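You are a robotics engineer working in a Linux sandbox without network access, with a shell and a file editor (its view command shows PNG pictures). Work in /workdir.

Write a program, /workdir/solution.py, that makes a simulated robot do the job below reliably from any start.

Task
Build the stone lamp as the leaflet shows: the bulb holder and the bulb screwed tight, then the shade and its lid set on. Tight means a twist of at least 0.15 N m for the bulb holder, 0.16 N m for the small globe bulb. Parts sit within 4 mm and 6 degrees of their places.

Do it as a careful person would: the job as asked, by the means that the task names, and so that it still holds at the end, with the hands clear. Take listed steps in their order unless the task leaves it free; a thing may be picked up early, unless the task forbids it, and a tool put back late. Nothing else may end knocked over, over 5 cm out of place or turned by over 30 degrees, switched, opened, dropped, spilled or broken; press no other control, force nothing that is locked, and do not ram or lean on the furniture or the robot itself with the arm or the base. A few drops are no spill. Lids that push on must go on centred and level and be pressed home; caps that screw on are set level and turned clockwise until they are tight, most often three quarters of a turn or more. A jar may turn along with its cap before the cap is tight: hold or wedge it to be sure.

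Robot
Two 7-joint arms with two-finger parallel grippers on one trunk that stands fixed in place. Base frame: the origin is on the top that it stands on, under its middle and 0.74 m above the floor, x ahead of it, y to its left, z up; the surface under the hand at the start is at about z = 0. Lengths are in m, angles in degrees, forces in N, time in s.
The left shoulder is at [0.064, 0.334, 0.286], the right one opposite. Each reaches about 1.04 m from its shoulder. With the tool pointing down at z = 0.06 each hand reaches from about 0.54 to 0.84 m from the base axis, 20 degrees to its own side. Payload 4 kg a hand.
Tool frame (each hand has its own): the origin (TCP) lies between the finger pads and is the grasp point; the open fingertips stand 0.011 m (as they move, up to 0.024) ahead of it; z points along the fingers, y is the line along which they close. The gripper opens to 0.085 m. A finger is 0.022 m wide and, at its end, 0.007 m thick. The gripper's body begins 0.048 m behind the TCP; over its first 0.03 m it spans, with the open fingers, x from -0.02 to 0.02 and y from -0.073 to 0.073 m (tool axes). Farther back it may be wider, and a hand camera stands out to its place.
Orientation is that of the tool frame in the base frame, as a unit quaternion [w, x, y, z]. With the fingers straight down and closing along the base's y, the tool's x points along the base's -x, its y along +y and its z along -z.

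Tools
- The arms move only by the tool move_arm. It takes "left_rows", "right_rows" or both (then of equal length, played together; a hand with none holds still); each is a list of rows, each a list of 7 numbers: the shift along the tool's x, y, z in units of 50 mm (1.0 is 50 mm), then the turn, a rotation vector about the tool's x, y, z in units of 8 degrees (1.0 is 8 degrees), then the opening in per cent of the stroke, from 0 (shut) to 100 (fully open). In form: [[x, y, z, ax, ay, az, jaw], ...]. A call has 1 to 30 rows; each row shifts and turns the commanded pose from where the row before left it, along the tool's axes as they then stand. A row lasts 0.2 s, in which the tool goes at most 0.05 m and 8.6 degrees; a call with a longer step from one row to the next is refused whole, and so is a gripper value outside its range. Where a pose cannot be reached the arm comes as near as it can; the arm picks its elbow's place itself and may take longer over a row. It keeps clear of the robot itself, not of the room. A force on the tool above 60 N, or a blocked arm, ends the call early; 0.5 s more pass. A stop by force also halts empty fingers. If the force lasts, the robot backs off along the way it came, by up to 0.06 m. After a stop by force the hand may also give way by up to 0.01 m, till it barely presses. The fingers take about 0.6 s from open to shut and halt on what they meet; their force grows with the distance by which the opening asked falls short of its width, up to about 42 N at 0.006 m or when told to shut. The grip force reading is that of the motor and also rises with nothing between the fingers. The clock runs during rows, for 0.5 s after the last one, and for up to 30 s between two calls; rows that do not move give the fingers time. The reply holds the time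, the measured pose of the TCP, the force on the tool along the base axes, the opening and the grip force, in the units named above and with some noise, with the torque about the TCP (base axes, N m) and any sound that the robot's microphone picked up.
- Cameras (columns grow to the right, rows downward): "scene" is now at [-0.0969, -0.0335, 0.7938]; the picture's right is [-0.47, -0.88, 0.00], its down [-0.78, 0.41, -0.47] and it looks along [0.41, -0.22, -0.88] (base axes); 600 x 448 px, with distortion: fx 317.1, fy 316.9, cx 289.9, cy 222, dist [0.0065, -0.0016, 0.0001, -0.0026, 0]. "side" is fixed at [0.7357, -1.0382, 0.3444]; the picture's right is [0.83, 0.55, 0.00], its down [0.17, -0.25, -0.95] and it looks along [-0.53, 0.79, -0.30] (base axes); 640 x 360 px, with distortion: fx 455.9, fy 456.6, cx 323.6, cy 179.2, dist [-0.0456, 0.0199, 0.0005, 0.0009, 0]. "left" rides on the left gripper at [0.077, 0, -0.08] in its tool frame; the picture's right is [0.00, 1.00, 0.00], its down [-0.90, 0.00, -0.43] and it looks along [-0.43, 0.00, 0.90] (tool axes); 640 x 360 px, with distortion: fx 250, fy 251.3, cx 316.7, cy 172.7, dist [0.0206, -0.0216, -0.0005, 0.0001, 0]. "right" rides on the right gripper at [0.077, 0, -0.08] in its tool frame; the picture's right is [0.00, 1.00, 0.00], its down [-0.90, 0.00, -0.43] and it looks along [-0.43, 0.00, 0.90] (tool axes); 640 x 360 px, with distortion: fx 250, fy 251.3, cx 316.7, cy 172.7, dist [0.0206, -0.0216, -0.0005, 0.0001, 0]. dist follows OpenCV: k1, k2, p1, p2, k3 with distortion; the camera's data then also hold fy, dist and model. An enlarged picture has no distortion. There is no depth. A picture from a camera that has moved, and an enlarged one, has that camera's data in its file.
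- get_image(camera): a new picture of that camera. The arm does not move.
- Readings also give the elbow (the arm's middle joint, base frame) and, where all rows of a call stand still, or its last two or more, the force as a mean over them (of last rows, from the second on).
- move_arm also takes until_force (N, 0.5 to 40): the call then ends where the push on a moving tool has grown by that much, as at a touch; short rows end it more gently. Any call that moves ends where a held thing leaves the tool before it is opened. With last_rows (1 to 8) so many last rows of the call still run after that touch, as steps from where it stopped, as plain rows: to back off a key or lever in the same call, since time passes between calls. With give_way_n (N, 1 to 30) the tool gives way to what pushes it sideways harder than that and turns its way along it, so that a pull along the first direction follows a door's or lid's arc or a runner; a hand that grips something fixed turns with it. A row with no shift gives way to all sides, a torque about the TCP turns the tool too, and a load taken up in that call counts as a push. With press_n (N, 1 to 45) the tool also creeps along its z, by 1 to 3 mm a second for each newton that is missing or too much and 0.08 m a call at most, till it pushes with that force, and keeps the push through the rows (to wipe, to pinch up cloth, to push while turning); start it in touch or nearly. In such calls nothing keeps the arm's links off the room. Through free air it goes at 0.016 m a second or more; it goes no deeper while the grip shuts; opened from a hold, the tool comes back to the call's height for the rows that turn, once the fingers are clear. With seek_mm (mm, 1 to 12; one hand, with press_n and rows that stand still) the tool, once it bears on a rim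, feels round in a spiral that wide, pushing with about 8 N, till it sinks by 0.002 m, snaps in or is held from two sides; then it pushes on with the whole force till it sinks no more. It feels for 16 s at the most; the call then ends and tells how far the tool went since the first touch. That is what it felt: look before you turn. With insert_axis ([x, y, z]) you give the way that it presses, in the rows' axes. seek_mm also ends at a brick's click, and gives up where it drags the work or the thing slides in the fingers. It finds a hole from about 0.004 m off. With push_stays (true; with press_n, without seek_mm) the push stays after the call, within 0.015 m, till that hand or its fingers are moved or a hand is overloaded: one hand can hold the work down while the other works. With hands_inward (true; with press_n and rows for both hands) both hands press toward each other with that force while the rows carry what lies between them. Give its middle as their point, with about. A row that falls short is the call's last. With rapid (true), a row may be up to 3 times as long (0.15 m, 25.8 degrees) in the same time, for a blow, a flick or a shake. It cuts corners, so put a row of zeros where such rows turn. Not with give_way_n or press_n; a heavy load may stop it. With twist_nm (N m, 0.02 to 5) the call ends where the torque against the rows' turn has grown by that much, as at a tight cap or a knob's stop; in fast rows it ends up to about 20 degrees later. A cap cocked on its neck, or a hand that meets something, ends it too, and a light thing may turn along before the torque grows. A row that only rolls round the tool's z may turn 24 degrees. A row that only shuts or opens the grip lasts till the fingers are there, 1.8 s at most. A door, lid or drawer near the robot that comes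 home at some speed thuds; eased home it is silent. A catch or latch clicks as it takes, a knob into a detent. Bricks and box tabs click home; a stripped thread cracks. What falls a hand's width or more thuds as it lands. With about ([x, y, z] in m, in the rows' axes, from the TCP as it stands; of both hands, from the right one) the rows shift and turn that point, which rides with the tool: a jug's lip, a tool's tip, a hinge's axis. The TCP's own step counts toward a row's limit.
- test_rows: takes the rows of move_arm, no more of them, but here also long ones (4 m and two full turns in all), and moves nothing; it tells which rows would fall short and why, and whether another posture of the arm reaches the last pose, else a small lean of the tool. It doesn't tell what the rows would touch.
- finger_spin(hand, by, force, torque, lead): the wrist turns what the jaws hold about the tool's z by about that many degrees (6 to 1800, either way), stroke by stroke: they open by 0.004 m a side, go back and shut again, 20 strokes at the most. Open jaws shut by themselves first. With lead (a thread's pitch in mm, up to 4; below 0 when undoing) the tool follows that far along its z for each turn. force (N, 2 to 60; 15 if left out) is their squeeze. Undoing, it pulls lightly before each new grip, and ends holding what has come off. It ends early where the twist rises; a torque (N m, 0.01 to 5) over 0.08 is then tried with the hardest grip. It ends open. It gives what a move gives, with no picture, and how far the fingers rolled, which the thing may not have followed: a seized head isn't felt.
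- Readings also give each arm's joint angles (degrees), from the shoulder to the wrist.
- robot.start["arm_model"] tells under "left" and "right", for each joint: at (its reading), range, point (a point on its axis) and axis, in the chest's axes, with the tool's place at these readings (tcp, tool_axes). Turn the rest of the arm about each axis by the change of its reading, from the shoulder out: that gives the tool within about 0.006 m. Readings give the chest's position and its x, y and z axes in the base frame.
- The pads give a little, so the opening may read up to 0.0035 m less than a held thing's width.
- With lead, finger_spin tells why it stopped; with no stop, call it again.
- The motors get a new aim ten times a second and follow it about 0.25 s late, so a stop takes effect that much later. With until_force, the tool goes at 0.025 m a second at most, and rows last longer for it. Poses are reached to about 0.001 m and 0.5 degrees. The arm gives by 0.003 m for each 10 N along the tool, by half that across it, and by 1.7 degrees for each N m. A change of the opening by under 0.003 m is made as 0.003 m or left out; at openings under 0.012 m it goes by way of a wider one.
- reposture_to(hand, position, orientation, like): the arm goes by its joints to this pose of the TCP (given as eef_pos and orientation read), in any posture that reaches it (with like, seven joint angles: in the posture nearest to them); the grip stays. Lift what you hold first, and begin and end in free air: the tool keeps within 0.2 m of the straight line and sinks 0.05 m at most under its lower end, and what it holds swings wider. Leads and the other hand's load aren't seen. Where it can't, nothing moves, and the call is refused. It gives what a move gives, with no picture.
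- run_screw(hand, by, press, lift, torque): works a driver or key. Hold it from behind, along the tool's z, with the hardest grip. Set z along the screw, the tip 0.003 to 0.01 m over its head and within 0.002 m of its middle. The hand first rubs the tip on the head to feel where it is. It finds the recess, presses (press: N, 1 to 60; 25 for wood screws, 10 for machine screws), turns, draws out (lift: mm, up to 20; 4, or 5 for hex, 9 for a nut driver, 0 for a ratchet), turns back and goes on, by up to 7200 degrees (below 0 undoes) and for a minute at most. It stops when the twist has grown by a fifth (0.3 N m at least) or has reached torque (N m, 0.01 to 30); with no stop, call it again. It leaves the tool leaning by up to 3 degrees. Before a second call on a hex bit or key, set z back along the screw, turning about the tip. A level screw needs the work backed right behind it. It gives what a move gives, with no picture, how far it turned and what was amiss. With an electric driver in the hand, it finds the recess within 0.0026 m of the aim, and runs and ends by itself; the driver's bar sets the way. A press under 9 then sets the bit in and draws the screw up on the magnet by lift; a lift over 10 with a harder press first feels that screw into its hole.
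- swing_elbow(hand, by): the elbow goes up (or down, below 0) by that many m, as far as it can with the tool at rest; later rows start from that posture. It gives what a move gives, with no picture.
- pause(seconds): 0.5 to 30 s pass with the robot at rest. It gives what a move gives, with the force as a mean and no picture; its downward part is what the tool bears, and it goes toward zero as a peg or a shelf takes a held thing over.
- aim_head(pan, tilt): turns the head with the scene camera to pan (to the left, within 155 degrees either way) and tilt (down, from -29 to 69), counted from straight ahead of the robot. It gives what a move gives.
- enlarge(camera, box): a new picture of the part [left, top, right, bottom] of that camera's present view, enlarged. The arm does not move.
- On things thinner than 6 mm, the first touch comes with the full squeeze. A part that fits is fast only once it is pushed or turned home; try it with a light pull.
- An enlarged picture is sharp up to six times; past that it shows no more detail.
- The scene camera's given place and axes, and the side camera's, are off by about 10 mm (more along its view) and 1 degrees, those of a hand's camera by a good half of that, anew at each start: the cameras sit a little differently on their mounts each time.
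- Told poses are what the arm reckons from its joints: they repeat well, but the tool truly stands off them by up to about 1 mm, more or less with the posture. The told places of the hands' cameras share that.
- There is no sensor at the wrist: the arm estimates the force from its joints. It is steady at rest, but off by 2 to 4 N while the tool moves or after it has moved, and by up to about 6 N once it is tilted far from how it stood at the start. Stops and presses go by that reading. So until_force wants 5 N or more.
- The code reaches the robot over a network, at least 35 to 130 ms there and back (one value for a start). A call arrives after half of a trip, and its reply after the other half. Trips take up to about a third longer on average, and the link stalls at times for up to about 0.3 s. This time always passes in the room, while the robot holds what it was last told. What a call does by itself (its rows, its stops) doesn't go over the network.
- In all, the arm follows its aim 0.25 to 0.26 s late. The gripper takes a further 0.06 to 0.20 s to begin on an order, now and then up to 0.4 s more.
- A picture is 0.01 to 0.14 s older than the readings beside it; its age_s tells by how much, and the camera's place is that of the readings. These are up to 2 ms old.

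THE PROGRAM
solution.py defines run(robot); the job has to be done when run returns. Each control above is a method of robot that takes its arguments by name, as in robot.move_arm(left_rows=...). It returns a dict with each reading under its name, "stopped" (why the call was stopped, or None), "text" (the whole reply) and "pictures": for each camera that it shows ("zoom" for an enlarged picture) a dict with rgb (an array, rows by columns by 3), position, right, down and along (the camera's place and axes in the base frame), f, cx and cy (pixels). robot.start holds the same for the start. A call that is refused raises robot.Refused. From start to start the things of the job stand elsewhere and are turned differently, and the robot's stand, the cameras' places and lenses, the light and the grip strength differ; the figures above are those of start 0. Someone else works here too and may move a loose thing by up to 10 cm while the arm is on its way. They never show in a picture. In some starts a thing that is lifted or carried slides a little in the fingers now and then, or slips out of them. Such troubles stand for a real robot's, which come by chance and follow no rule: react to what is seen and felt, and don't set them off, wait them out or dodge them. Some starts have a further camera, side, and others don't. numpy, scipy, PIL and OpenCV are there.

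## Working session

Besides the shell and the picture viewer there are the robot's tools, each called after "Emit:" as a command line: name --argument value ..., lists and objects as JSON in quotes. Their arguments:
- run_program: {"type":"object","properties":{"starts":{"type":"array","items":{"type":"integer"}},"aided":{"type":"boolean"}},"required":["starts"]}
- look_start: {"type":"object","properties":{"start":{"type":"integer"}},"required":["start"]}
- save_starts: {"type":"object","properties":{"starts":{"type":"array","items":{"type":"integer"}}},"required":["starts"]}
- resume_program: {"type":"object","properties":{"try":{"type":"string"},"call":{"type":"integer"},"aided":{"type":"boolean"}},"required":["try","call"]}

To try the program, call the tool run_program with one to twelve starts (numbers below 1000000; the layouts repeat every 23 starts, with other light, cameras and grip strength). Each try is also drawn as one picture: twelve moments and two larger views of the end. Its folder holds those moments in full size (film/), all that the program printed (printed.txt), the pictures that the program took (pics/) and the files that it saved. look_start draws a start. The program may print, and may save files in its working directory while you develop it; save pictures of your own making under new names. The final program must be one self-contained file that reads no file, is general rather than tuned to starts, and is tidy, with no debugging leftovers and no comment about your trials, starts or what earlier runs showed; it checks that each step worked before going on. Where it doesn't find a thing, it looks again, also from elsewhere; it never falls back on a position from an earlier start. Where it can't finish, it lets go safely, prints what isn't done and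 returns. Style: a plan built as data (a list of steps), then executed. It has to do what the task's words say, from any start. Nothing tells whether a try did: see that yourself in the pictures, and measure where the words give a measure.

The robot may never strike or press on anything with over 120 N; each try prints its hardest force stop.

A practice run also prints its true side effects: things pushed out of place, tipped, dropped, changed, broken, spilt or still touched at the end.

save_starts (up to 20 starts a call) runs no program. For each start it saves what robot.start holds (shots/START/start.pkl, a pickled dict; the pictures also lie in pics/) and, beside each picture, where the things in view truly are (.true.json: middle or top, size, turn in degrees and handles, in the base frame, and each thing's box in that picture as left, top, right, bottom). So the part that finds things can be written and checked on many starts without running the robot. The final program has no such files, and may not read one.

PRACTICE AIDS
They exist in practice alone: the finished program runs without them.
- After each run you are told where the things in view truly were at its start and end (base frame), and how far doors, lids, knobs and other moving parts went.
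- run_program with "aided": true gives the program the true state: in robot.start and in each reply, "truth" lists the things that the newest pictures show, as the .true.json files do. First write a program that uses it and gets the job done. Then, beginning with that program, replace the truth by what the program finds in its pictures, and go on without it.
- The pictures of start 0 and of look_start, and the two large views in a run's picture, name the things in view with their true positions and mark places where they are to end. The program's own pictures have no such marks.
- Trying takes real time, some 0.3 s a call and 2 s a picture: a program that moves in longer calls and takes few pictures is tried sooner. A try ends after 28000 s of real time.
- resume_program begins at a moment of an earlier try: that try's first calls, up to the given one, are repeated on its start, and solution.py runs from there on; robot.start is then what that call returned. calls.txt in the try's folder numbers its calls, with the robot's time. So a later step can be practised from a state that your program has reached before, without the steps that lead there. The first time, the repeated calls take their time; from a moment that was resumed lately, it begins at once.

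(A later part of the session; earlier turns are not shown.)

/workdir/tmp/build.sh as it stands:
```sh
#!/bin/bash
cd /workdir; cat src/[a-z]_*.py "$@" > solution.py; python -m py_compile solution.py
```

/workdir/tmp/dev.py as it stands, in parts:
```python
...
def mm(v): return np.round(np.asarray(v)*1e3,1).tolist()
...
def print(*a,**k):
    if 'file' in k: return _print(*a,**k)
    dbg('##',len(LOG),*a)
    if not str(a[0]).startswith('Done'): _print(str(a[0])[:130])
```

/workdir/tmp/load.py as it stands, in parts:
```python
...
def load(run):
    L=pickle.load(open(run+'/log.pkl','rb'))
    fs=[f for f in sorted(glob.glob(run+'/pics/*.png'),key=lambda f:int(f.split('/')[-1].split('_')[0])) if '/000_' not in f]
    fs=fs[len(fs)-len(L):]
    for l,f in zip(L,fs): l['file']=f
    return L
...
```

View /workdir/tmp/a.png

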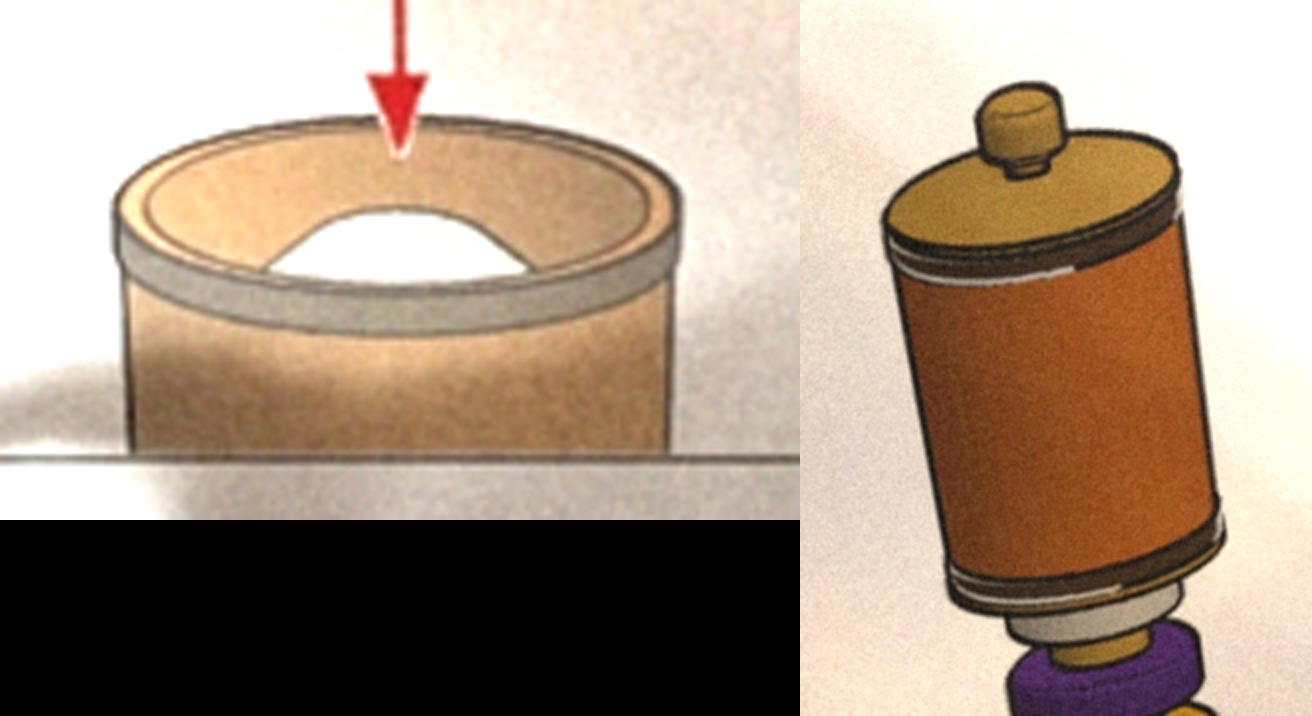

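```bash
cd /workdir
for r in runs/02[017]* runs/03[2467]*; do grep -H -B1 -A0 -i "slipped" $r/dbg.txt 2>/dev/null | cut -c6-210; done | grep -v '^$' | head -70
```

```text
032_start3/dbg.txt-   ! left move_arm [] 226.1 stopped in row 8 (left hand): the held thing left the tool; the comman thud [214.1, 409.4, 268.4] 
032_start3/dbg.txt:## 77 Trying again to put the red stone on: the red stone slipped out of the left hand.
032_start6/dbg.txt-   ! right move_arm [] 375.3 stopped in row 9 (right hand): the held thing left the tool; the comma thud [357.5, -110.8, 218.1] 
032_start6/dbg.txt:## 97 Trying again to put the spacer on: the spacer slipped out of the right hand.
034_start17/dbg.txt-   ! right move_arm [] 246.8 stopped in row 5 (right hand): the held thing left the tool; the comma thud [364.6, 51.9, 214.4] 
034_start17/dbg.txt:## 76 Trying again to put the spacer on: the spacer slipped out of the right hand.
036_start33/dbg.txt-   ! right move_arm [] 581.6 stopped in row 5 (right hand): the held thing left the tool; the comma thud [297.3, -485.2, 261.9] 
036_start33/dbg.txt:## 130 Trying again to put the holder on: the holder slipped out of the right hand.
036_start44/dbg.txt-   ! right move_arm [] 476.8 stopped in row 3 (right hand): the held thing left the tool; the comma  [478.1, -101.0, 98.0] 
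036_start44/dbg.txt:## 110 Trying again to put the purple stone on: the purple stone slipped out of the right hand.
036_start44/dbg.txt-   ! right move_arm [] 1476.5 stopped in row 17 (right hand): the held thing left the tool; the comm thud [401.4, -336.6, 333.3] 
036_start44/dbg.txt:## 182 Trying again to put the lid on: the lid slipped out of the right hand.
037_start50/dbg.txt-   ! left move_arm [] 1252.5 stopped in row 9 (left hand): the held thing left the tool; the comman thud [419.9, 135.6, 275.7] 
037_start50/dbg.txt:## 154 Trying again to put the lid on: the lid slipped out of the left hand.
037_start54/dbg.txt-   ! left move_arm [] 124.0 stopped in row 3 (left hand): the held thing left the tool; the comman  [364.9, -189.9, 96.4] 
037_start54/dbg.txt:## 63 Trying again to put the green stone on: the green stone slipped out of the left hand.
037_start68/dbg.txt-   ! left move_arm [] 393.6 stopped in row 9 (left hand): the held thing left the tool; the comman thud [320.3, 437.3, 267.7] 
037_start68/dbg.txt:## 97 Trying again to put the yellow stone on: the yellow stone slipped out of the left hand.
```

```bash
cd /workdir && tmp/build.sh tmp/dev.py && rm -rf tmp/src_038 && cp -r src tmp/src_038
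```

```text
(no output)
```

Emit:
run_program --starts '[76,79,80,81,82,84,86,87,88,89,90,71]'

```text
start 76: the program ran to its end; ended at 1254 s after 746 calls; force stops 0; side effects: none; picture: runs/038_start76/film.png
truly, at the start (base frame, m): green stone disc middle [0.145, 0.079, 0.017], turned -8.0 degrees; brass spacer middle [0.281, -0.407, 0.017], turned -17.0 degrees; red stone disc middle [0.369, 0.092, 0.019], turned -100.0 degrees; brass spacer middle [0.313, -0.367, 0.017], turned 106.0 degrees; blue stone disc middle [0.285, 0.13, 0.013], turned -36.0 degrees; brass spacer middle [0.386, -0.494, 0.017], turned -56.0 degrees; yellow stone disc middle [0.371, -0.176, 0.019], turned 169.0 degrees; brass spacer middle [0.294, -0.328, 0.017], turned 179.0 degrees; purple stone disc middle [0.176, -0.329, 0.019], turned -77.0 degrees; brass spacer middle [0.228, -0.376, 0.017], turned 108.0 degrees; white stone disc middle [0.198, -0.077, 0.019], turned -155.0 degrees; amber lamp shade middle [0.378, -0.64, 0.039], turned -153.0 degrees; brass shade lid middle [0.292, -0.478, 0.026], turned -90.0 degrees; bulb holder middle [0.205, -0.451, 0.03], turned 22.0 degrees; small globe bulb middle [0.375, -0.371, 0.025], turned -103.0 degrees; lamp leaflet middle [0.527, -0.03, 0.133], turned -90.0 degrees
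truly, at the end (base frame, m): green stone disc middle [0.246, -0.215, 0.047], turned 54.0 degrees; brass spacer middle [0.246, -0.215, 0.102], turned -29.0 degrees; red stone disc middle [0.246, -0.215, 0.069], turned 75.0 degrees; brass spacer middle [0.246, -0.215, 0.146], turned 93.0 degrees; blue stone disc middle [0.246, -0.214, 0.091], turned 103.0 degrees; brass spacer middle [0.247, -0.215, 0.058], turned -148.0 degrees; yellow stone disc middle [0.246, -0.214, 0.113], turned 175.0 degrees; brass spacer middle [0.247, -0.214, 0.124], turned 152.0 degrees; purple stone disc middle [0.247, -0.215, 0.135], turned -90.0 degrees; brass spacer middle [0.246, -0.215, 0.08], turned 117.0 degrees; white stone disc middle [0.246, -0.215, 0.157], turned -138.0 degrees; amber lamp shade middle [0.247, -0.215, 0.205], turned -63.0 degrees; brass shade lid middle [0.248, -0.215, 0.256], turned -15.0 degrees; bulb holder middle [0.246, -0.215, 0.181], turned -7.0 degrees; small globe bulb middle [0.246, -0.215, 0.213], turned -88.0 degrees
Trying again to put the spacer on: the right hand cannot bring the spacer on as it holds it.
Trying again to put the spacer on: the jaws closed to 0 mm, which is not the spacer's width.
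cpu 127 t 1254.1 pics 157 calls 589 built 15

start 79: the program ran to its end; ended at 1294 s after 803 calls; force stops 0; side effects: none; picture: runs/038_start79/film.png
truly, at the start (base frame, m): green stone disc middle [0.236, 0.056, 0.015], turned 100.0 degrees; brass spacer middle [0.338, -0.403, 0.017], turned 105.0 degrees; red stone disc middle [0.444, -0.056, 0.019], turned 133.0 degrees; brass spacer middle [0.451, -0.335, 0.017], turned -33.0 degrees; blue stone disc middle [0.481, 0.046, 0.019], turned 94.0 degrees; brass spacer middle [0.508, -0.552, 0.017], turned 119.0 degrees; yellow stone disc middle [0.414, 0.139, 0.007], turned -161.0 degrees; brass spacer middle [0.414, -0.633, 0.005], turned -122.0 degrees; purple stone disc middle [0.465, -0.147, 0.019], turned -123.0 degrees; brass spacer middle [0.337, -0.656, 0.005], turned -130.0 degrees; white stone disc middle [0.242, -0.191, 0.015], turned 7.0 degrees; amber lamp shade middle [0.445, -0.568, 0.051], turned -90.0 degrees; brass shade lid middle [0.392, -0.478, 0.026], turned -90.0 degrees; bulb holder middle [0.294, -0.481, 0.03], turned 47.0 degrees; small globe bulb middle [0.386, -0.404, 0.026], turned 174.0 degrees; lamp leaflet middle [0.625, -0.058, 0.133], turned -89.0 degrees
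truly, at the end (base frame, m): green stone disc middle [0.347, -0.215, 0.047], turned 141.0 degrees; brass spacer middle [0.347, -0.214, 0.146], turned 152.0 degrees; red stone disc middle [0.347, -0.215, 0.069], turned 120.0 degrees; brass spacer middle [0.347, -0.214, 0.058], turned -26.0 degrees; blue stone disc middle [0.347, -0.214, 0.091], turned 34.0 degrees; brass spacer middle [0.347, -0.214, 0.124], turned 144.0 degrees; yellow stone disc middle [0.346, -0.214, 0.113], turned 175.0 degrees; brass spacer middle [0.347, -0.214, 0.102], turned -68.0 degrees; purple stone disc middle [0.347, -0.214, 0.135], turned -151.0 degrees; brass spacer middle [0.347, -0.215, 0.08], turned -39.0 degrees; white stone disc middle [0.347, -0.214, 0.157], turned 57.0 degrees; amber lamp shade middle [0.346, -0.214, 0.205], turned -45.0 degrees; brass shade lid middle [0.346, -0.213, 0.256], turned -45.0 degrees; bulb holder middle [0.347, -0.214, 0.181], turned -6.0 degrees; small globe bulb middle [0.347, -0.214, 0.213], turned -94.0 degrees
Trying again to put the yellow stone on: the jaws closed to 0 mm, which is not the yellow stone's width.
Trying again to put the purple stone on: the purple stone slipped out of the right hand.
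cpu 124 t 1294.4 pics 155 calls 648 built 15

start 80: the program ran to its end; ended at 1475 s after 933 calls; force stops 0; side effects: none; picture: runs/038_start80/film.png
truly, at the start (base frame, m): green stone disc middle [0.162, 0.101, 0.019], turned 85.0 degrees; brass spacer middle [0.255, -0.361, 0.017], turned -166.0 degrees; red stone disc middle [0.288, 0.137, 0.007], turned 79.0 degrees; brass spacer middle [0.424, -0.577, 0.005], turned -21.0 degrees; blue stone disc middle [0.177, -0.097, 0.019], turned 109.0 degrees; brass spacer middle [0.297, -0.382, 0.017], turned -135.0 degrees; yellow stone disc middle [0.382, 0.071, 0.019], turned 95.0 degrees; brass spacer middle [0.225, -0.526, 0.017], turned -57.0 degrees; purple stone disc middle [0.391, -0.155, 0.019], turned 88.0 degrees; brass spacer middle [0.377, -0.542, 0.017], turned 6.0 degrees; white stone disc middle [0.203, 0.004, 0.019], turned -105.0 degrees; amber lamp shade middle [0.389, -0.34, 0.051], turned -47.0 degrees; brass shade lid middle [0.31, -0.559, 0.026], turned 161.0 degrees; bulb holder middle [0.182, -0.39, 0.03], turned -114.0 degrees; small globe bulb middle [0.272, -0.681, 0.013], turned 145.0 degrees; lamp leaflet middle [0.527, -0.03, 0.133], turned -90.0 degrees
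truly, at the end (base frame, m): green stone disc middle [0.246, -0.217, 0.047], turned 108.0 degrees; brass spacer middle [0.247, -0.217, 0.124], turned 175.0 degrees; red stone disc middle [0.247, -0.218, 0.069], turned -125.0 degrees; brass spacer middle [0.247, -0.218, 0.08], turned 130.0 degrees; blue stone disc middle [0.246, -0.218, 0.091], turned 80.0 degrees; brass spacer middle [0.246, -0.217, 0.146], turned 140.0 degrees; yellow stone disc middle [0.246, -0.217, 0.113], turned 35.0 degrees; brass spacer middle [0.247, -0.217, 0.058], turned 28.0 degrees; purple stone disc middle [0.247, -0.217, 0.135], turned -23.0 degrees; brass spacer middle [0.246, -0.218, 0.102], turned 19.0 degrees; white stone disc middle [0.246, -0.218, 0.157], turned -112.0 degrees; amber lamp shade middle [0.247, -0.218, 0.205], turned -21.0 degrees; brass shade lid middle [0.247, -0.218, 0.256], turned -110.0 degrees; bulb holder middle [0.247, -0.217, 0.181], turned 136.0 degrees; small globe bulb middle [0.247, -0.217, 0.213], turned 158.0 degrees
Trying again to put the yellow stone on: the yellow stone slipped out of the left hand.
cpu 133 t 1475.0 pics 160 calls 773 built 15

start 81: the program ran to its end; ended at 1207 s after 704 calls; force stops 0; side effects: none; picture: runs/038_start81/film.png
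truly, at the start (base frame, m): green stone disc middle [0.415, 0.392, 0.019], turned -79.0 degrees; brass spacer middle [0.387, 0.059, 0.017], turned 56.0 degrees; red stone disc middle [0.244, 0.51, 0.016], turned 71.0 degrees; brass spacer middle [0.354, -0.152, 0.017], turned 89.0 degrees; blue stone disc middle [0.373, 0.305, 0.019], turned -2.0 degrees; brass spacer middle [0.479, -0.109, 0.017], turned -79.0 degrees; yellow stone disc middle [0.46, 0.49, 0.019], turned 29.0 degrees; brass spacer middle [0.537, 0.132, 0.005], turned 147.0 degrees; purple stone disc middle [0.465, 0.274, 0.019], turned 5.0 degrees; brass spacer middle [0.41, -0.164, 0.017], turned -76.0 degrees; white stone disc middle [0.244, 0.376, 0.016], turned 117.0 degrees; amber lamp shade middle [0.509, -0.207, 0.046], turned -78.0 degrees; brass shade lid middle [0.427, -0.034, 0.026], turned 155.0 degrees; bulb holder middle [0.299, 0.067, 0.03], turned -84.0 degrees; small globe bulb middle [0.437, -0.255, 0.013], turned -39.0 degrees; lamp leaflet middle [0.627, 0.37, 0.133], turned -90.0 degrees
truly, at the end (base frame, m): green stone disc middle [0.346, 0.187, 0.047], turned -56.0 degrees; brass spacer middle [0.346, 0.186, 0.102], turned 58.0 degrees; red stone disc middle [0.345, 0.186, 0.069], turned -75.0 degrees; brass spacer middle [0.346, 0.186, 0.146], turned 100.0 degrees; blue stone disc middle [0.346, 0.186, 0.091], turned -30.0 degrees; brass spacer middle [0.346, 0.186, 0.08], turned -63.0 degrees; yellow stone disc middle [0.346, 0.186, 0.113], turned -43.0 degrees; brass spacer middle [0.345, 0.186, 0.058], turned 169.0 degrees; purple stone disc middle [0.346, 0.187, 0.135], turned -20.0 degrees; brass spacer middle [0.346, 0.186, 0.124], turned -59.0 degrees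; white stone disc middle [0.346, 0.186, 0.157], turned 46.0 degrees; amber lamp shade middle [0.346, 0.186, 0.205], turned -4.0 degrees; brass shade lid middle [0.347, 0.187, 0.256], turned 164.0 degrees; bulb holder middle [0.346, 0.186, 0.181], turned 149.0 degrees; small globe bulb middle [0.346, 0.186, 0.213], turned 93.0 degrees
Trying again to put the spacer on: the spacer was hemmed in and had to be slid out first.
cpu 140 t 1206.6 pics 162 calls 542 built 15

start 82: the program ran to its end; ended at 375 s after 193 calls; force stops 0; side effects: none; picture: runs/038_start82/film.png
truly, at the start (base frame, m): green stone disc middle [0.255, 0.106, 0.019], turned 92.0 degrees; brass spacer middle [0.398, -0.284, 0.017], turned 7.0 degrees; red stone disc middle [0.17, 0.116, 0.016], turned 155.0 degrees; brass spacer middle [0.292, -0.395, 0.017], turned -80.0 degrees; blue stone disc middle [0.155, -0.01, 0.019], turned 72.0 degrees; brass spacer middle [0.393, -0.516, 0.017], turned -122.0 degrees; yellow stone disc middle [0.34, 0.029, 0.019], turned 120.0 degrees; brass spacer middle [0.403, -0.47, 0.017], turned -167.0 degrees; purple stone disc middle [0.138, -0.122, 0.014], turned 29.0 degrees; brass spacer middle [0.293, -0.314, 0.017], turned 127.0 degrees; white stone disc middle [0.25, -0.097, 0.019], turned 80.0 degrees; amber lamp shade middle [0.308, -0.631, 0.046], turned -115.0 degrees; brass shade lid middle [0.365, -0.368, 0.026], turned -77.0 degrees; bulb holder middle [0.208, -0.426, 0.03], turned 45.0 degrees; small globe bulb middle [0.392, -0.575, 0.026], turned -143.0 degrees; lamp leaflet middle [0.529, -0.029, 0.133], turned -89.0 degrees
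truly, at the end (base frame, m): green stone disc middle [0.245, -0.215, 0.048], turned 93.0 degrees; brass spacer middle [0.288, -0.205, 0.041], turned 6.0 degrees; red stone disc middle [0.17, 0.116, 0.016], turned 155.0 degrees; brass spacer middle [0.292, -0.395, 0.017], turned -80.0 degrees; blue stone disc middle [0.155, -0.01, 0.019], turned 72.0 degrees; brass spacer middle [0.393, -0.516, 0.017], turned -122.0 degrees; yellow stone disc middle [0.34, 0.029, 0.019], turned 120.0 degrees; brass spacer middle [0.403, -0.47, 0.017], turned -167.0 degrees; purple stone disc middle [0.138, -0.122, 0.014], turned 29.0 degrees; brass spacer middle [0.293, -0.314, 0.017], turned 127.0 degrees; white stone disc middle [0.25, -0.097, 0.019], turned 80.0 degrees; amber lamp shade middle [0.308, -0.631, 0.046], turned -115.0 degrees; brass shade lid middle [0.365, -0.368, 0.026], turned -77.0 degrees; bulb holder middle [0.208, -0.426, 0.03], turned 45.0 degrees; small globe bulb middle [0.391, -0.572, 0.026], turned 179.0 degrees
truly, parts that move: iron heat dial turns from 0 (shut) to 270 (open) degrees: 0 at the start, 0 to 0 on the way, 0 at the end
Trying again to put the spacer on: the spacer slipped out of the left hand.
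Stopped: the spacer is nowhere to be seen. Not done: put the spacer on; put the red stone on; put the spacer on; put the blue ston
cpu 58 t 375.2 pics 92 calls 101 built 2

start 84: the program ran to its end; ended at 1290 s after 769 calls; force stops 0; side effects: none; picture: runs/038_start84/film.png
truly, at the start (base frame, m): green stone disc middle [0.358, 0.28, 0.019], turned 141.0 degrees; brass spacer middle [0.301, -0.158, 0.017], turned 43.0 degrees; red stone disc middle [0.304, 0.39, 0.019], turned 83.0 degrees; brass spacer middle [0.348, -0.175, 0.017], turned -134.0 degrees; blue stone disc middle [0.229, 0.239, 0.019], turned -16.0 degrees; brass spacer middle [0.424, -0.221, 0.005], turned 60.0 degrees; yellow stone disc middle [0.387, 0.381, 0.019], turned -14.0 degrees; brass spacer middle [0.395, -0.154, 0.017], turned 177.0 degrees; purple stone disc middle [0.369, 0.194, 0.019], turned -57.0 degrees; brass spacer middle [0.425, -0.337, 0.005], turned -89.0 degrees; white stone disc middle [0.22, 0.376, 0.019], turned -50.0 degrees; amber lamp shade middle [0.246, -0.341, 0.045], turned -77.0 degrees; brass shade lid middle [0.252, -0.026, 0.026], turned -81.0 degrees; bulb holder middle [0.214, -0.132, 0.03], turned -162.0 degrees; small globe bulb middle [0.396, -0.01, 0.025], turned -151.0 degrees; lamp leaflet middle [0.527, 0.27, 0.133], turned -90.0 degrees
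truly, at the end (base frame, m): green stone disc middle [0.246, 0.084, 0.047], turned 153.0 degrees; brass spacer middle [0.246, 0.085, 0.146], turned 19.0 degrees; red stone disc middle [0.246, 0.084, 0.069], turned 72.0 degrees; brass spacer middle [0.246, 0.085, 0.124], turned -155.0 degrees; blue stone disc middle [0.246, 0.084, 0.091], turned -48.0 degrees; brass spacer middle [0.245, 0.084, 0.08], turned 90.0 degrees; yellow stone disc middle [0.246, 0.084, 0.113], turned 26.0 degrees; brass spacer middle [0.246, 0.085, 0.102], turned 156.0 degrees; purple stone disc middle [0.246, 0.085, 0.135], turned 12.0 degrees; brass spacer middle [0.246, 0.084, 0.058], turned -22.0 degrees; white stone disc middle [0.246, 0.084, 0.157], turned -106.0 degrees; amber lamp shade middle [0.246, 0.084, 0.205], turned 43.0 degrees; brass shade lid middle [0.246, 0.083, 0.256], turned -80.0 degrees; bulb holder middle [0.246, 0.084, 0.181], turned 71.0 degrees; small globe bulb middle [0.246, 0.084, 0.213], turned 3.0 degrees; lamp leaflet middle [0.527, 0.27, 0.133], turned -90.0 degrees
cpu 108 t 1289.5 pics 143 calls 626 built 15

start 86: the program ran to its end; ended at 1286 s after 707 calls; force stops 0; side effects: none; picture: runs/038_start86/film.png
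truly, at the start (base frame, m): green stone disc middle [0.322, 0.213, 0.019], turned -58.0 degrees; brass spacer middle [0.406, 0.023, 0.017], turned 142.0 degrees; red stone disc middle [0.256, 0.416, 0.016], turned -57.0 degrees; brass spacer middle [0.42, -0.252, 0.01], turned 86.0 degrees; blue stone disc middle [0.21, 0.207, 0.019], turned 10.0 degrees; brass spacer middle [0.422, -0.054, 0.005], turned -31.0 degrees; yellow stone disc middle [0.341, 0.402, 0.019], turned -155.0 degrees; brass spacer middle [0.278, -0.173, 0.017], turned -140.0 degrees; purple stone disc middle [0.361, 0.116, 0.019], turned 14.0 degrees; brass spacer middle [0.285, -0.011, 0.017], turned 94.0 degrees; white stone disc middle [0.218, 0.334, 0.019], turned -12.0 degrees; amber lamp shade middle [0.401, -0.134, 0.051], turned -76.0 degrees; brass shade lid middle [0.368, -0.347, 0.014], turned -110.0 degrees; bulb holder middle [0.184, -0.152, 0.03], turned -163.0 degrees; small globe bulb middle [0.218, -0.064, 0.026], turned -176.0 degrees; lamp leaflet middle [0.531, 0.27, 0.133], turned -91.0 degrees
truly, at the end (base frame, m): green stone disc middle [0.246, 0.083, 0.047], turned -43.0 degrees; brass spacer middle [0.246, 0.084, 0.08], turned 108.0 degrees; red stone disc middle [0.246, 0.083, 0.069], turned -153.0 degrees; brass spacer middle [0.246, 0.084, 0.058], turned -160.0 degrees; blue stone disc middle [0.246, 0.084, 0.091], turned -12.0 degrees; brass spacer middle [0.246, 0.084, 0.124], turned -54.0 degrees; yellow stone disc middle [0.247, 0.084, 0.113], turned -162.0 degrees; brass spacer middle [0.246, 0.084, 0.102], turned -132.0 degrees; purple stone disc middle [0.247, 0.084, 0.135], turned 36.0 degrees; brass spacer middle [0.247, 0.083, 0.146], turned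 89.0 degrees; white stone disc middle [0.247, 0.083, 0.157], turned -51.0 degrees; amber lamp shade middle [0.246, 0.084, 0.205], turned -31.0 degrees; brass shade lid middle [0.246, 0.085, 0.256], turned -20.0 degrees; bulb holder middle [0.246, 0.083, 0.181], turned 90.0 degrees; small globe bulb middle [0.246, 0.083, 0.213], turned 7.0 degrees; lamp leaflet middle [0.531, 0.27, 0.133], turned -91.0 degrees
Trying again to put the spacer on: the spacer was hemmed in and had to be slid out first.
cpu 123 t 1286.4 pics 147 calls 560 built 15

start 87: the program ran to its end; ended at 1163 s after 629 calls; force stops 0; side effects: none; picture: runs/038_start87/film.png
truly, at the start (base frame, m): green stone disc middle [0.44, -0.015, 0.019], turned -90.0 degrees; brass spacer middle [0.354, -0.443, 0.017], turned 12.0 degrees; red stone disc middle [0.304, 0.069, 0.019], turned -9.0 degrees; brass spacer middle [0.418, -0.544, 0.017], turned -1.0 degrees; blue stone disc middle [0.482, -0.19, 0.019], turned 149.0 degrees; brass spacer middle [0.406, -0.319, 0.017], turned -80.0 degrees; yellow stone disc middle [0.392, 0.055, 0.019], turned 19.0 degrees; brass spacer middle [0.399, -0.426, 0.017], turned 125.0 degrees; purple stone disc middle [0.43, -0.1, 0.019], turned 110.0 degrees; brass spacer middle [0.334, -0.654, 0.005], turned -28.0 degrees; white stone disc middle [0.474, 0.092, 0.019], turned -71.0 degrees; amber lamp shade middle [0.476, -0.634, 0.046], turned -25.0 degrees; brass shade lid middle [0.338, -0.352, 0.026], turned 154.0 degrees; bulb holder middle [0.287, -0.45, 0.03], turned 60.0 degrees; small globe bulb middle [0.493, -0.512, 0.025], turned 38.0 degrees; lamp leaflet middle [0.634, -0.01, 0.133], turned -90.0 degrees
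truly, at the end (base frame, m): green stone disc middle [0.345, -0.215, 0.047], turned -92.0 degrees; brass spacer middle [0.346, -0.215, 0.124], turned 49.0 degrees; red stone disc middle [0.345, -0.216, 0.069], turned -87.0 degrees; brass spacer middle [0.345, -0.216, 0.08], turned 55.0 degrees; blue stone disc middle [0.346, -0.215, 0.091], turned 129.0 degrees; brass spacer middle [0.345, -0.216, 0.102], turned -72.0 degrees; yellow stone disc middle [0.345, -0.215, 0.113], turned -31.0 degrees; brass spacer middle [0.345, -0.215, 0.146], turned 162.0 degrees; purple stone disc middle [0.346, -0.216, 0.135], turned 104.0 degrees; brass spacer middle [0.345, -0.215, 0.058], turned 30.0 degrees; white stone disc middle [0.345, -0.216, 0.157], turned -119.0 degrees; amber lamp shade middle [0.346, -0.216, 0.205], turned 49.0 degrees; brass shade lid middle [0.347, -0.216, 0.256], turned -162.0 degrees; bulb holder middle [0.346, -0.215, 0.181], turned -11.0 degrees; small globe bulb middle [0.346, -0.215, 0.213], turned 104.0 degrees
Trying again to put the white stone on: the white stone was hemmed in and had to be slid out first.
cpu 124 t 1163.3 pics 149 calls 480 built 15

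start 88: the program ran to its end; ended at 1213 s after 652 calls; force stops 0; side effects: none; picture: runs/038_start88/film.png
truly, at the start (base frame, m): green stone disc middle [0.299, 0.381, 0.019], turned -73.0 degrees; brass spacer middle [0.344, 0.049, 0.017], turned 11.0 degrees; red stone disc middle [0.142, 0.424, 0.016], turned 82.0 degrees; brass spacer middle [0.342, -0.25, 0.005], turned -136.0 degrees; blue stone disc middle [0.352, 0.194, 0.019], turned -175.0 degrees; brass spacer middle [0.288, -0.154, 0.017], turned 15.0 degrees; yellow stone disc middle [0.365, 0.54, 0.007], turned -103.0 degrees; brass spacer middle [0.345, -0.188, 0.017], turned 22.0 degrees; purple stone disc middle [0.33, 0.3, 0.019], turned 110.0 degrees; brass spacer middle [0.385, -0.119, 0.017], turned -147.0 degrees; white stone disc middle [0.197, 0.349, 0.019], turned 93.0 degrees; amber lamp shade middle [0.427, -0.206, 0.045], turned -61.0 degrees; brass shade lid middle [0.277, -0.246, 0.014], turned -2.0 degrees; bulb holder middle [0.183, -0.062, 0.03], turned 135.0 degrees; small globe bulb middle [0.265, 0.024, 0.025], turned 66.0 degrees; lamp leaflet middle [0.53, 0.394, 0.133], turned -90.0 degrees
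truly, at the end (base frame, m): green stone disc middle [0.246, 0.185, 0.047], turned -74.0 degrees; brass spacer middle [0.246, 0.185, 0.08], turned -8.0 degrees; red stone disc middle [0.246, 0.185, 0.069], turned 94.0 degrees; brass spacer middle [0.246, 0.185, 0.146], turned -126.0 degrees; blue stone disc middle [0.246, 0.185, 0.091], turned -163.0 degrees; brass spacer middle [0.246, 0.185, 0.102], turned 42.0 degrees; yellow stone disc middle [0.246, 0.185, 0.113], turned 177.0 degrees; brass spacer middle [0.245, 0.185, 0.124], turned 47.0 degrees; purple stone disc middle [0.245, 0.185, 0.135], turned 106.0 degrees; brass spacer middle [0.246, 0.185, 0.058], turned -43.0 degrees; white stone disc middle [0.246, 0.185, 0.157], turned 74.0 degrees; amber lamp shade middle [0.245, 0.184, 0.205], turned 15.0 degrees; brass shade lid middle [0.245, 0.185, 0.256], turned 15.0 degrees; bulb holder middle [0.246, 0.185, 0.181], turned 25.0 degrees; small globe bulb middle [0.246, 0.185, 0.213], turned 57.0 degrees; lamp leaflet middle [0.53, 0.394, 0.133], turned -90.0 degrees
truly, parts that move: iron heat dial turns from 0 (shut) to 270 (open) degrees: 0 at the start, 0 to 0 on the way, 0 at the end
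Trying again to put the red stone on: the right hand does not get where it should.
cpu 119 t 1213.3 pics 155 calls 497 built 15

start 89: the program ran to its end; ended at 1245 s after 785 calls; force stops 0; side effects: none; picture: runs/038_start89/film.png
truly, at the start (base frame, m): green stone disc middle [0.478, -0.074, 0.019], turned 157.0 degrees; brass spacer middle [0.487, -0.514, 0.017], turned -26.0 degrees; red stone disc middle [0.279, 0.108, 0.019], turned -159.0 degrees; brass spacer middle [0.421, -0.33, 0.017], turned 167.0 degrees; blue stone disc middle [0.285, 0.022, 0.019], turned -86.0 degrees; brass spacer middle [0.32, -0.631, 0.005], turned -50.0 degrees; yellow stone disc middle [0.438, 0.126, 0.013], turned 129.0 degrees; brass spacer middle [0.373, -0.644, 0.005], turned -167.0 degrees; purple stone disc middle [0.237, -0.131, 0.014], turned 145.0 degrees; brass spacer middle [0.379, -0.426, 0.017], turned -40.0 degrees; white stone disc middle [0.491, -0.209, 0.019], turned 136.0 degrees; amber lamp shade middle [0.461, -0.64, 0.045], turned 72.0 degrees; brass shade lid middle [0.404, -0.494, 0.026], turned -176.0 degrees; bulb holder middle [0.289, -0.414, 0.03], turned -146.0 degrees; small globe bulb middle [0.374, -0.381, 0.026], turned -99.0 degrees; lamp leaflet middle [0.627, -0.03, 0.133], turned -90.0 degrees
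truly, at the end (base frame, m): green stone disc middle [0.347, -0.215, 0.047], turned 153.0 degrees; brass spacer middle [0.348, -0.214, 0.058], turned -15.0 degrees; red stone disc middle [0.347, -0.214, 0.069], turned 119.0 degrees; brass spacer middle [0.347, -0.214, 0.124], turned 171.0 degrees; blue stone disc middle [0.348, -0.214, 0.091], turned -142.0 degrees; brass spacer middle [0.348, -0.215, 0.102], turned 13.0 degrees; yellow stone disc middle [0.347, -0.214, 0.113], turned -4.0 degrees; brass spacer middle [0.348, -0.215, 0.08], turned -116.0 degrees; purple stone disc middle [0.347, -0.214, 0.135], turned 176.0 degrees; brass spacer middle [0.348, -0.214, 0.146], turned -8.0 degrees; white stone disc middle [0.347, -0.215, 0.157], turned 124.0 degrees; amber lamp shade middle [0.348, -0.215, 0.205], turned 147.0 degrees; brass shade lid middle [0.348, -0.214, 0.256], turned -131.0 degrees; bulb holder middle [0.348, -0.214, 0.181], turned 133.0 degrees; small globe bulb middle [0.348, -0.214, 0.213], turned -120.0 degrees
cpu 115 t 1245.1 pics 151 calls 634 built 15

start 90: the program ran to its end; ended at 1331 s after 805 calls; force stops 0; side effects: none; picture: runs/038_start90/film.png
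truly, at the start (base frame, m): green stone disc middle [0.44, -0.015, 0.019], turned -90.0 degrees; brass spacer middle [0.413, -0.412, 0.017], turned -159.0 degrees; red stone disc middle [0.264, 0.096, 0.019], turned -136.0 degrees; brass spacer middle [0.403, -0.339, 0.017], turned 164.0 degrees; blue stone disc middle [0.396, 0.116, 0.017], turned 82.0 degrees; brass spacer middle [0.49, -0.253, 0.017], turned 24.0 degrees; yellow stone disc middle [0.47, 0.103, 0.019], turned 24.0 degrees; brass spacer middle [0.519, -0.52, 0.011], turned -73.0 degrees; purple stone disc middle [0.48, -0.106, 0.019], turned -116.0 degrees; brass spacer middle [0.322, -0.335, 0.017], turned -26.0 degrees; white stone disc middle [0.237, -0.036, 0.013], turned -31.0 degrees; amber lamp shade middle [0.522, -0.598, 0.046], turned 95.0 degrees; brass shade lid middle [0.33, -0.645, 0.014], turned -106.0 degrees; bulb holder middle [0.309, -0.448, 0.03], turned 113.0 degrees; small globe bulb middle [0.421, -0.652, 0.013], turned -24.0 degrees; lamp leaflet middle [0.622, -0.02, 0.133], turned -90.0 degrees
truly, at the end (base frame, m): green stone disc middle [0.346, -0.214, 0.047], turned -93.0 degrees; brass spacer middle [0.346, -0.214, 0.058], turned 167.0 degrees; red stone disc middle [0.347, -0.214, 0.069], turned 142.0 degrees; brass spacer middle [0.347, -0.215, 0.124], turned -179.0 degrees; blue stone disc middle [0.346, -0.215, 0.091], turned -64.0 degrees; brass spacer middle [0.346, -0.214, 0.146], turned 48.0 degrees; yellow stone disc middle [0.347, -0.214, 0.113], turned -34.0 degrees; brass spacer middle [0.346, -0.214, 0.102], turned -35.0 degrees; purple stone disc middle [0.346, -0.214, 0.135], turned -159.0 degrees; brass spacer middle [0.347, -0.214, 0.08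], turned -36.0 degrees; white stone disc middle [0.346, -0.214, 0.157], turned -134.0 degrees; amber lamp shade middle [0.347, -0.214, 0.205], turned 157.0 degrees; brass shade lid middle [0.347, -0.214, 0.256], turned -31.0 degrees; bulb holder middle [0.347, -0.214, 0.181], turned 47.0 degrees; small globe bulb middle [0.347, -0.214, 0.213], turned 124.0 degrees
Trying again to put the spacer on: the jaws closed to 0 mm, which is not the spacer's width.
Trying again to put the spacer on: the spacer was hemmed in and had to be slid out first.
cpu 128 t 1331.0 pics 150 calls 655 built 15

start 71: the program ran to its end; ended at 1326 s after 740 calls; force stops 0; side effects: none; picture: runs/038_start71/film.png
truly, at the start (base frame, m): green stone disc middle [0.38, 0.431, 0.019], turned -167.0 degrees; brass spacer middle [0.357, 0.072, 0.017], turned -112.0 degrees; red stone disc middle [0.227, 0.635, 0.013], turned 173.0 degrees; brass spacer middle [0.275, 0.163, 0.017], turned -165.0 degrees; blue stone disc middle [0.16, 0.456, 0.019], turned -177.0 degrees; brass spacer middle [0.357, 0.009, 0.017], turned 91.0 degrees; yellow stone disc middle [0.361, 0.584, 0.019], turned -95.0 degrees; brass spacer middle [0.392, 0.177, 0.017], turned -49.0 degrees; purple stone disc middle [0.386, 0.293, 0.019], turned -9.0 degrees; brass spacer middle [0.352, 0.233, 0.017], turned 121.0 degrees; white stone disc middle [0.141, 0.566, 0.015], turned -153.0 degrees; amber lamp shade middle [0.286, -0.152, 0.039], turned -168.0 degrees; brass shade lid middle [0.287, 0.064, 0.026], turned 89.0 degrees; bulb holder middle [0.2, 0.074, 0.03], turned 105.0 degrees; small globe bulb middle [0.226, -0.029, 0.031], turned 48.0 degrees; lamp leaflet middle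 [0.527, 0.47, 0.133], turned -90.0 degrees
truly, at the end (base frame, m): green stone disc middle [0.245, 0.287, 0.047], turned -127.0 degrees; brass spacer middle [0.245, 0.287, 0.124], turned -48.0 degrees; red stone disc middle [0.246, 0.287, 0.069], turned 165.0 degrees; brass spacer middle [0.245, 0.287, 0.08], turned -159.0 degrees; blue stone disc middle [0.245, 0.287, 0.091], turned 157.0 degrees; brass spacer middle [0.245, 0.287, 0.146], turned -12.0 degrees; yellow stone disc middle [0.245, 0.287, 0.113], turned -138.0 degrees; brass spacer middle [0.246, 0.287, 0.058], turned -72.0 degrees; purple stone disc middle [0.245, 0.287, 0.135], turned 53.0 degrees; brass spacer middle [0.245, 0.287, 0.102], turned 6.0 degrees; white stone disc middle [0.245, 0.287, 0.157], turned 70.0 degrees; amber lamp shade middle [0.246, 0.286, 0.205], turned -108.0 degrees; brass shade lid middle [0.246, 0.286, 0.256], turned 134.0 degrees; bulb holder middle [0.245, 0.287, 0.181], turned 32.0 degrees; small globe bulb middle [0.245, 0.287, 0.213], turned 45.0 degrees
truly, parts that move: iron heat dial turns from 0 (shut) to 270 (open) degrees: 0 at the start, 0 to 0 on the way, 0 at the end
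Trying again to put the red stone on: the red stone is not where it was seen.
Trying again to put the red stone on: the red stone is not where it was seen.
cpu 215 t 1325.8 pics 201 calls 539 built 15
```

```bash
cd /workdir && cat runs/038_start82/dbg.txt | cut -c1-200; python - <<'E'
import sys; sys.path.insert(0,'tmp')
from load import load
L=load('runs/038_start82')
print([(i,l['by'][0][:4],l['cam'][0]) for i,l in enumerate(L) if i>60])
E
cat tmp/why.sh; for s in 71 76 79 88 90; do echo == $s; grep -B4 -A2 '^##' runs/038_start$s/dbg.txt | grep -v Done | grep -B3 -A1 'Trying' | cut -c1-190; done
```

```text
survey 59 missing [] lid64 hol73 whi57 bul47 gre64 red53 blu60 yel56 pur66 spa60 spa51 spa62 spa58 sha51 spa43
0 green stone left pic 60 at [256.0, 105.3, 18.5] tilt 0 score 0.65 lean 32.0 slant 32 cost 0.86 space 27.1 slack 5 
   grip pic 61  open 58.0 moved [0.9, -0.8, 0.7] lean 32.5 
   lamp pic 62 moved [1.4, -0.6] score 0.46 
   release z 32.7 F [ 0.7  1.7 -0.4]
   inspect pic 63 seated ['m0.49 off1.5 dz-0.9 tilt0.8']
## 64 Done: put the green stone on.
1 spacer left pic 65 at [398.5, -284.1, 16.5] tilt 0 score 0.74 lean 32.0 slant 32 cost 1.08 space 16.4 slack 42 
   grip pic 66  open 21.9 moved [-3.6, -0.6, 3.3] lean 35.5 
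   lamp pic 67 moved [0.0, 0.1] score 0.46 
   ! left move_arm [] 203.8 stopped in row 15 (left hand): the held thing left the tool; the comma thud [265.1, -181.7, 226.3] 
## 68 Trying again to put the spacer on: the spacer slipped out of the left hand.
   inspect pic 70 not on the lamp ['m-0.01 off0.7 dz0.4 tilt12.5', 'm0.01 off1.0 dz0.7 tilt21.2']
## 92 Stopped: the spacer is nowhere to be seen. Not done: put the spacer on; put the red stone on; put the spacer on; put the blue stone on; put the spacer on; put the yellow stone on; put the spacer
[(61, 'chec', 'l'), (62, 'sigh', 'l'), (63, 'insp', 'l'), (64, 'scan', 'l'), (65, 'exam', 'l'), (66, 'chec', 'l'), (67, 'sigh', 'l'), (68, 'scan', 'l'), (69, 'insp', 'l'), (70, 'insp', 'l'), (71, 'scan', 'r'), (72, 'scan', 'r'), (73, 'scan', 'l'), (74, 'scan', 'r'), (75, 'scan', 'l'), (76, 'scan', 'r'), (77, 'scan', 'r'), (78, 'scan', 'r'), (79, 'scan', 'r'), (80, 'scan', 'l'), (81, 'scan', 'r'), (82, 'scan', 'l'), (83, 'scan', 'r'), (84, 'scan', 'r'), (85, 'scan', 'r'), (86, 'scan', 'r'), (87, 'scan', 'l'), (88, 'scan', 'r'), (89, 'scan', 'l'), (90, 'scan', 'r'), (91, 'scan', 'r')]
#!/bin/bash
# why.sh run [before] : context of each trouble
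grep -B${2:-4} -E "Trying|NOT CAUGHT|Stopped|thud|crack" runs/$1/dbg.txt | sed -e 's/stopped in row/row/; s/the force on the tool changed by as mu[a-z]*/F/; s/the force on the tool changed by as m/F/; s/Trying again to //' | cut -c1-${3:-190}
== 71
   lamp pic 70 moved [0.1, -0.1] score 0.47 
   release z 45.1 F [0.7 4.1 2.6]
   inspect pic 71 seated ['m0.70 off0.0 dz0.0 tilt1.0']
## 96 Trying again to put the red stone on: the red stone is not where it was seen.
## 122 Trying again to put the red stone on: the red stone is not where it was seen.
2 red stone left pic 125 at [228.3, 634.8, 12.5] tilt 15 score 0.54 lean 15.0 slant 10 cost 1.43 space 46.9 slack 20 
== 76
1 spacer right pic 67 at [386.0, -494.1, 16.5] tilt 0 score 0.56 lean 32.0 slant 32 cost 1.29 space 37.2 slack 14 
   grip pic 68  open 22.0 moved [0.2, 0.4, 0.1] lean 37.4 
   lamp pic 69 moved [0.4, -0.6] score 0.38 
## 70 Trying again to put the spacer on: the right hand cannot bring the spacer on as it holds it.
   ! right move_arm ['until_force'] 206.3 stopped in row 15 (right hand): the force on the tool changed by as mu  [236.7, -13.7, 39.2] 
--
   release z 97.3 F [-1.1 -1.   2.1]
   inspect pic 100 seated ['m0.44 off0.3 dz-0.1 tilt0.4']
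7 spacer left pic 102 at [312.4, -367.0, 16.5] tilt 0 score 0.56 lean 15.0 slant 15 cost 1.14 space 12.7 slack 29 
## 103 Trying again to put the spacer on: the jaws closed to 0 mm, which is not the spacer's width.
7 spacer left pic 105 at [293.3, -328.0, 16.5] tilt 0 score 0.56 lean 15.0 slant 15 cost 1.03 space 28.0 slack 39 
== 79
   release z 91.1 F [-1.   0.3  1.2]
   inspect pic 91 seated ['m0.34 off0.4 dz-0.1 tilt0.2']
6 yellow stone left pic 93 at [413.5, 140.0, 6.5] tilt 0 score 0.71 lean 32.0 slant 32 cost 0.63 space 49.0 slack 18 
## 94 Trying again to put the yellow stone on: the jaws closed to 0 mm, which is not the yellow stone's width.
6 yellow stone right pic 97 at [346.3, 145.7, 6.5] tilt 0 score 0.64 lean 32.0 slant 32 cost 0.67 space 13.0 slack 26 
--
   inspect pic 105 seated ['m0.35 off0.3 dz0.2 tilt2.2']
8 purple stone right pic 107 at [464.5, -147.1, 18.5] tilt 0 score 0.57 lean 32.0 slant 32 cost 0.63 space 18.6 slack 18 
   ! right move_arm [] 505.1 stopped in row 3 (right hand): the held thing left the tool; the comma  [464.0, -142.7, 98.5] 
## 108 Trying again to put the purple stone on: the purple stone slipped out of the right hand.
8 purple stone right pic 111 at [463.6, -146.7, 18.5] tilt 0 score 0.57 lean 0.0 slant 0 cost 0.72 space 26.6 slack 21 
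== 88
   release z 43.4 F [ 2.3 -0.2  0. ]
   inspect pic 68 seated ['m0.72 off0.9 dz-0.5 tilt0.4']
2 red stone right pic 70 at [142.0, 424.7, 14.9] tilt 21 score 0.52 lean 60.0 slant 43 cost 1.28 space 7.5 slack 35 
## 71 Trying again to put the red stone on: the right hand does not get where it should.
   ! right move_arm ['until_force'] 267.1 stopped in row 14 (right hand): the force on the tool changed by as mu  [374.1, 1.8, 41.7] 
== 90
   release z 32.0 F [ 2.5 -0.4  2.6]
   inspect pic 64 seated ['m0.41 off1.0 dz-0.5 tilt0.6']
1 spacer right pic 66 at [489.4, -252.6, 16.5] tilt 0 score 0.66 lean 32.0 slant 32 cost 1.06 space 16.6 slack 24 
## 67 Trying again to put the spacer on: the jaws closed to 0 mm, which is not the spacer's width.
1 spacer left pic 70 at [413.7, -411.1, 16.5] tilt 0 score 0.6 lean 32.0 slant 32 cost 1.04 space 36.4 slack 17 
--
   inspect pic 88 seated ['m0.46 off0.7 dz-0.4 tilt1.2']
5 spacer right SLIDE [55.0, 0.0, 0.0] pic 90 at [517.6, -519.2, 10.2] slant 0
   ! right move_arm ['until_force'] 409.6 stopped in row 11 (right hand): the force on the tool changed by as mu  [517.8, -519.0, 43.5] 
## 91 Trying again to put the spacer on: the spacer was hemmed in and had to be slid out first.
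5 spacer right pic 94 at [561.2, -520.6, 4.5] tilt 0 score 0.53 lean 0.0 slant 0 cost 0.92 space 15.5 slack 32 
```

```bash
cd /workdir && python tmp/sh.py 038_start82 3 68 69r 71 72 73 74 && cp tmp/a.png tmp/b.png; python - <<'E'
import sys; sys.path.insert(0,'tmp')
from load import load
L=load('runs/038_start71')
print([(i,l['by'][0][:4],l['cam'][0]) for i,l in enumerate(L) if 70<i<127])
for i in range(71,127):
    print(i,[( (p[0]*1000).round().tolist(),round(s,2)) for k,p,s in L[i]['room']['parts'] if k=='red stone'],(L[i]['st'][L[i]['cam']+'_eef_pos']),end=' | ') if i<90 else None
E
```

```text
[(71, 'insp', 'r'), (72, 'scan', 'l'), (73, 'exam', 'l'), (74, 'scan', 'l'), (75, 'exam', 'l'), (76, 'scan', 'l'), (77, 'exam', 'l'), (78, 'scan', 'l'), (79, 'exam', 'l'), (80, 'scan', 'l'), (81, 'exam', 'l'), (82, 'scan', 'l'), (83, 'exam', 'l'), (84, 'scan', 'l'), (85, 'exam', 'l'), (86, 'scan', 'l'), (87, 'exam', 'l'), (88, 'scan', 'l'), (89, 'exam', 'l'), (90, 'scan', 'l'), (91, 'exam', 'l'), (92, 'scan', 'l'), (93, 'exam', 'l'), (94, 'scan', 'l'), (95, 'exam', 'l'), (96, 'scan', 'l'), (97, 'exam', 'l'), (98, 'scan', 'l'), (99, 'exam', 'l'), (100, 'scan', 'l'), (101, 'exam', 'l'), (102, 'scan', 'l'), (103, 'exam', 'l'), (104, 'scan', 'l'), (105, 'exam', 'l'), (106, 'scan', 'l'), (107, 'exam', 'l'), (108, 'scan', 'l'), (109, 'exam', 'l'), (110, 'scan', 'l'), (111, 'exam', 'l'), (112, 'scan', 'l'), (113, 'exam', 'l'), (114, 'scan', 'l'), (115, 'exam', 'l'), (116, 'scan', 'l'), (117, 'exam', 'l'), (118, 'scan', 'l'), (119, 'exam', 'l'), (120, 'scan', 'l'), (121, 'exam', 'l'), (122, 'scan', 'l'), (123, 'exam', 'l'), (124, 'scan', 'l'), (125, 'exam', 'l'), (126, 'chec', 'l')]
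71 [([228.0, 634.0, 6.0], 0.57)] [0.2143, 0.2309, 0.2262] | 72 [([228.0, 634.0, 6.0], 0.57)] [0.2305, 0.689, 0.0662] | 73 [([228.0, 634.0, 6.0], 0.57)] [0.2305, 0.689, 0.0662] | 74 [] [0.2305, 0.689, 0.0662] | 75 [] [0.2305, 0.689, 0.0662] | 76 [([228.0, 632.0, 6.0], 0.42)] [0.2305, 0.689, 0.0662] | 77 [([228.0, 632.0, 6.0], 0.42)] [0.2305, 0.689, 0.0662] | 78 [] [0.2305, 0.689, 0.0662] | 79 [] [0.2305, 0.689, 0.0662] | 80 [([228.0, 632.0, 6.0], 0.42)] [0.2305, 0.689, 0.0662] | 81 [([228.0, 632.0, 6.0], 0.42)] [0.2305, 0.689, 0.0662] | 82 [] [0.2305, 0.689, 0.0662] | 83 [] [0.2305, 0.689, 0.0662] | 84 [([228.0, 632.0, 6.0], 0.43)] [0.2305, 0.689, 0.0662] | 85 [([228.0, 632.0, 6.0], 0.43)] [0.2305, 0.689, 0.0662] | 86 [] [0.2305, 0.689, 0.0662] | 87 [] [0.2305, 0.689, 0.0662] | 88 [([228.0, 632.0, 6.0], 0.43)] [0.2305, 0.689, 0.0662] | 89 [([228.0, 632.0, 6.0], 0.43)] [0.2305, 0.689, 0.0662] | 
```

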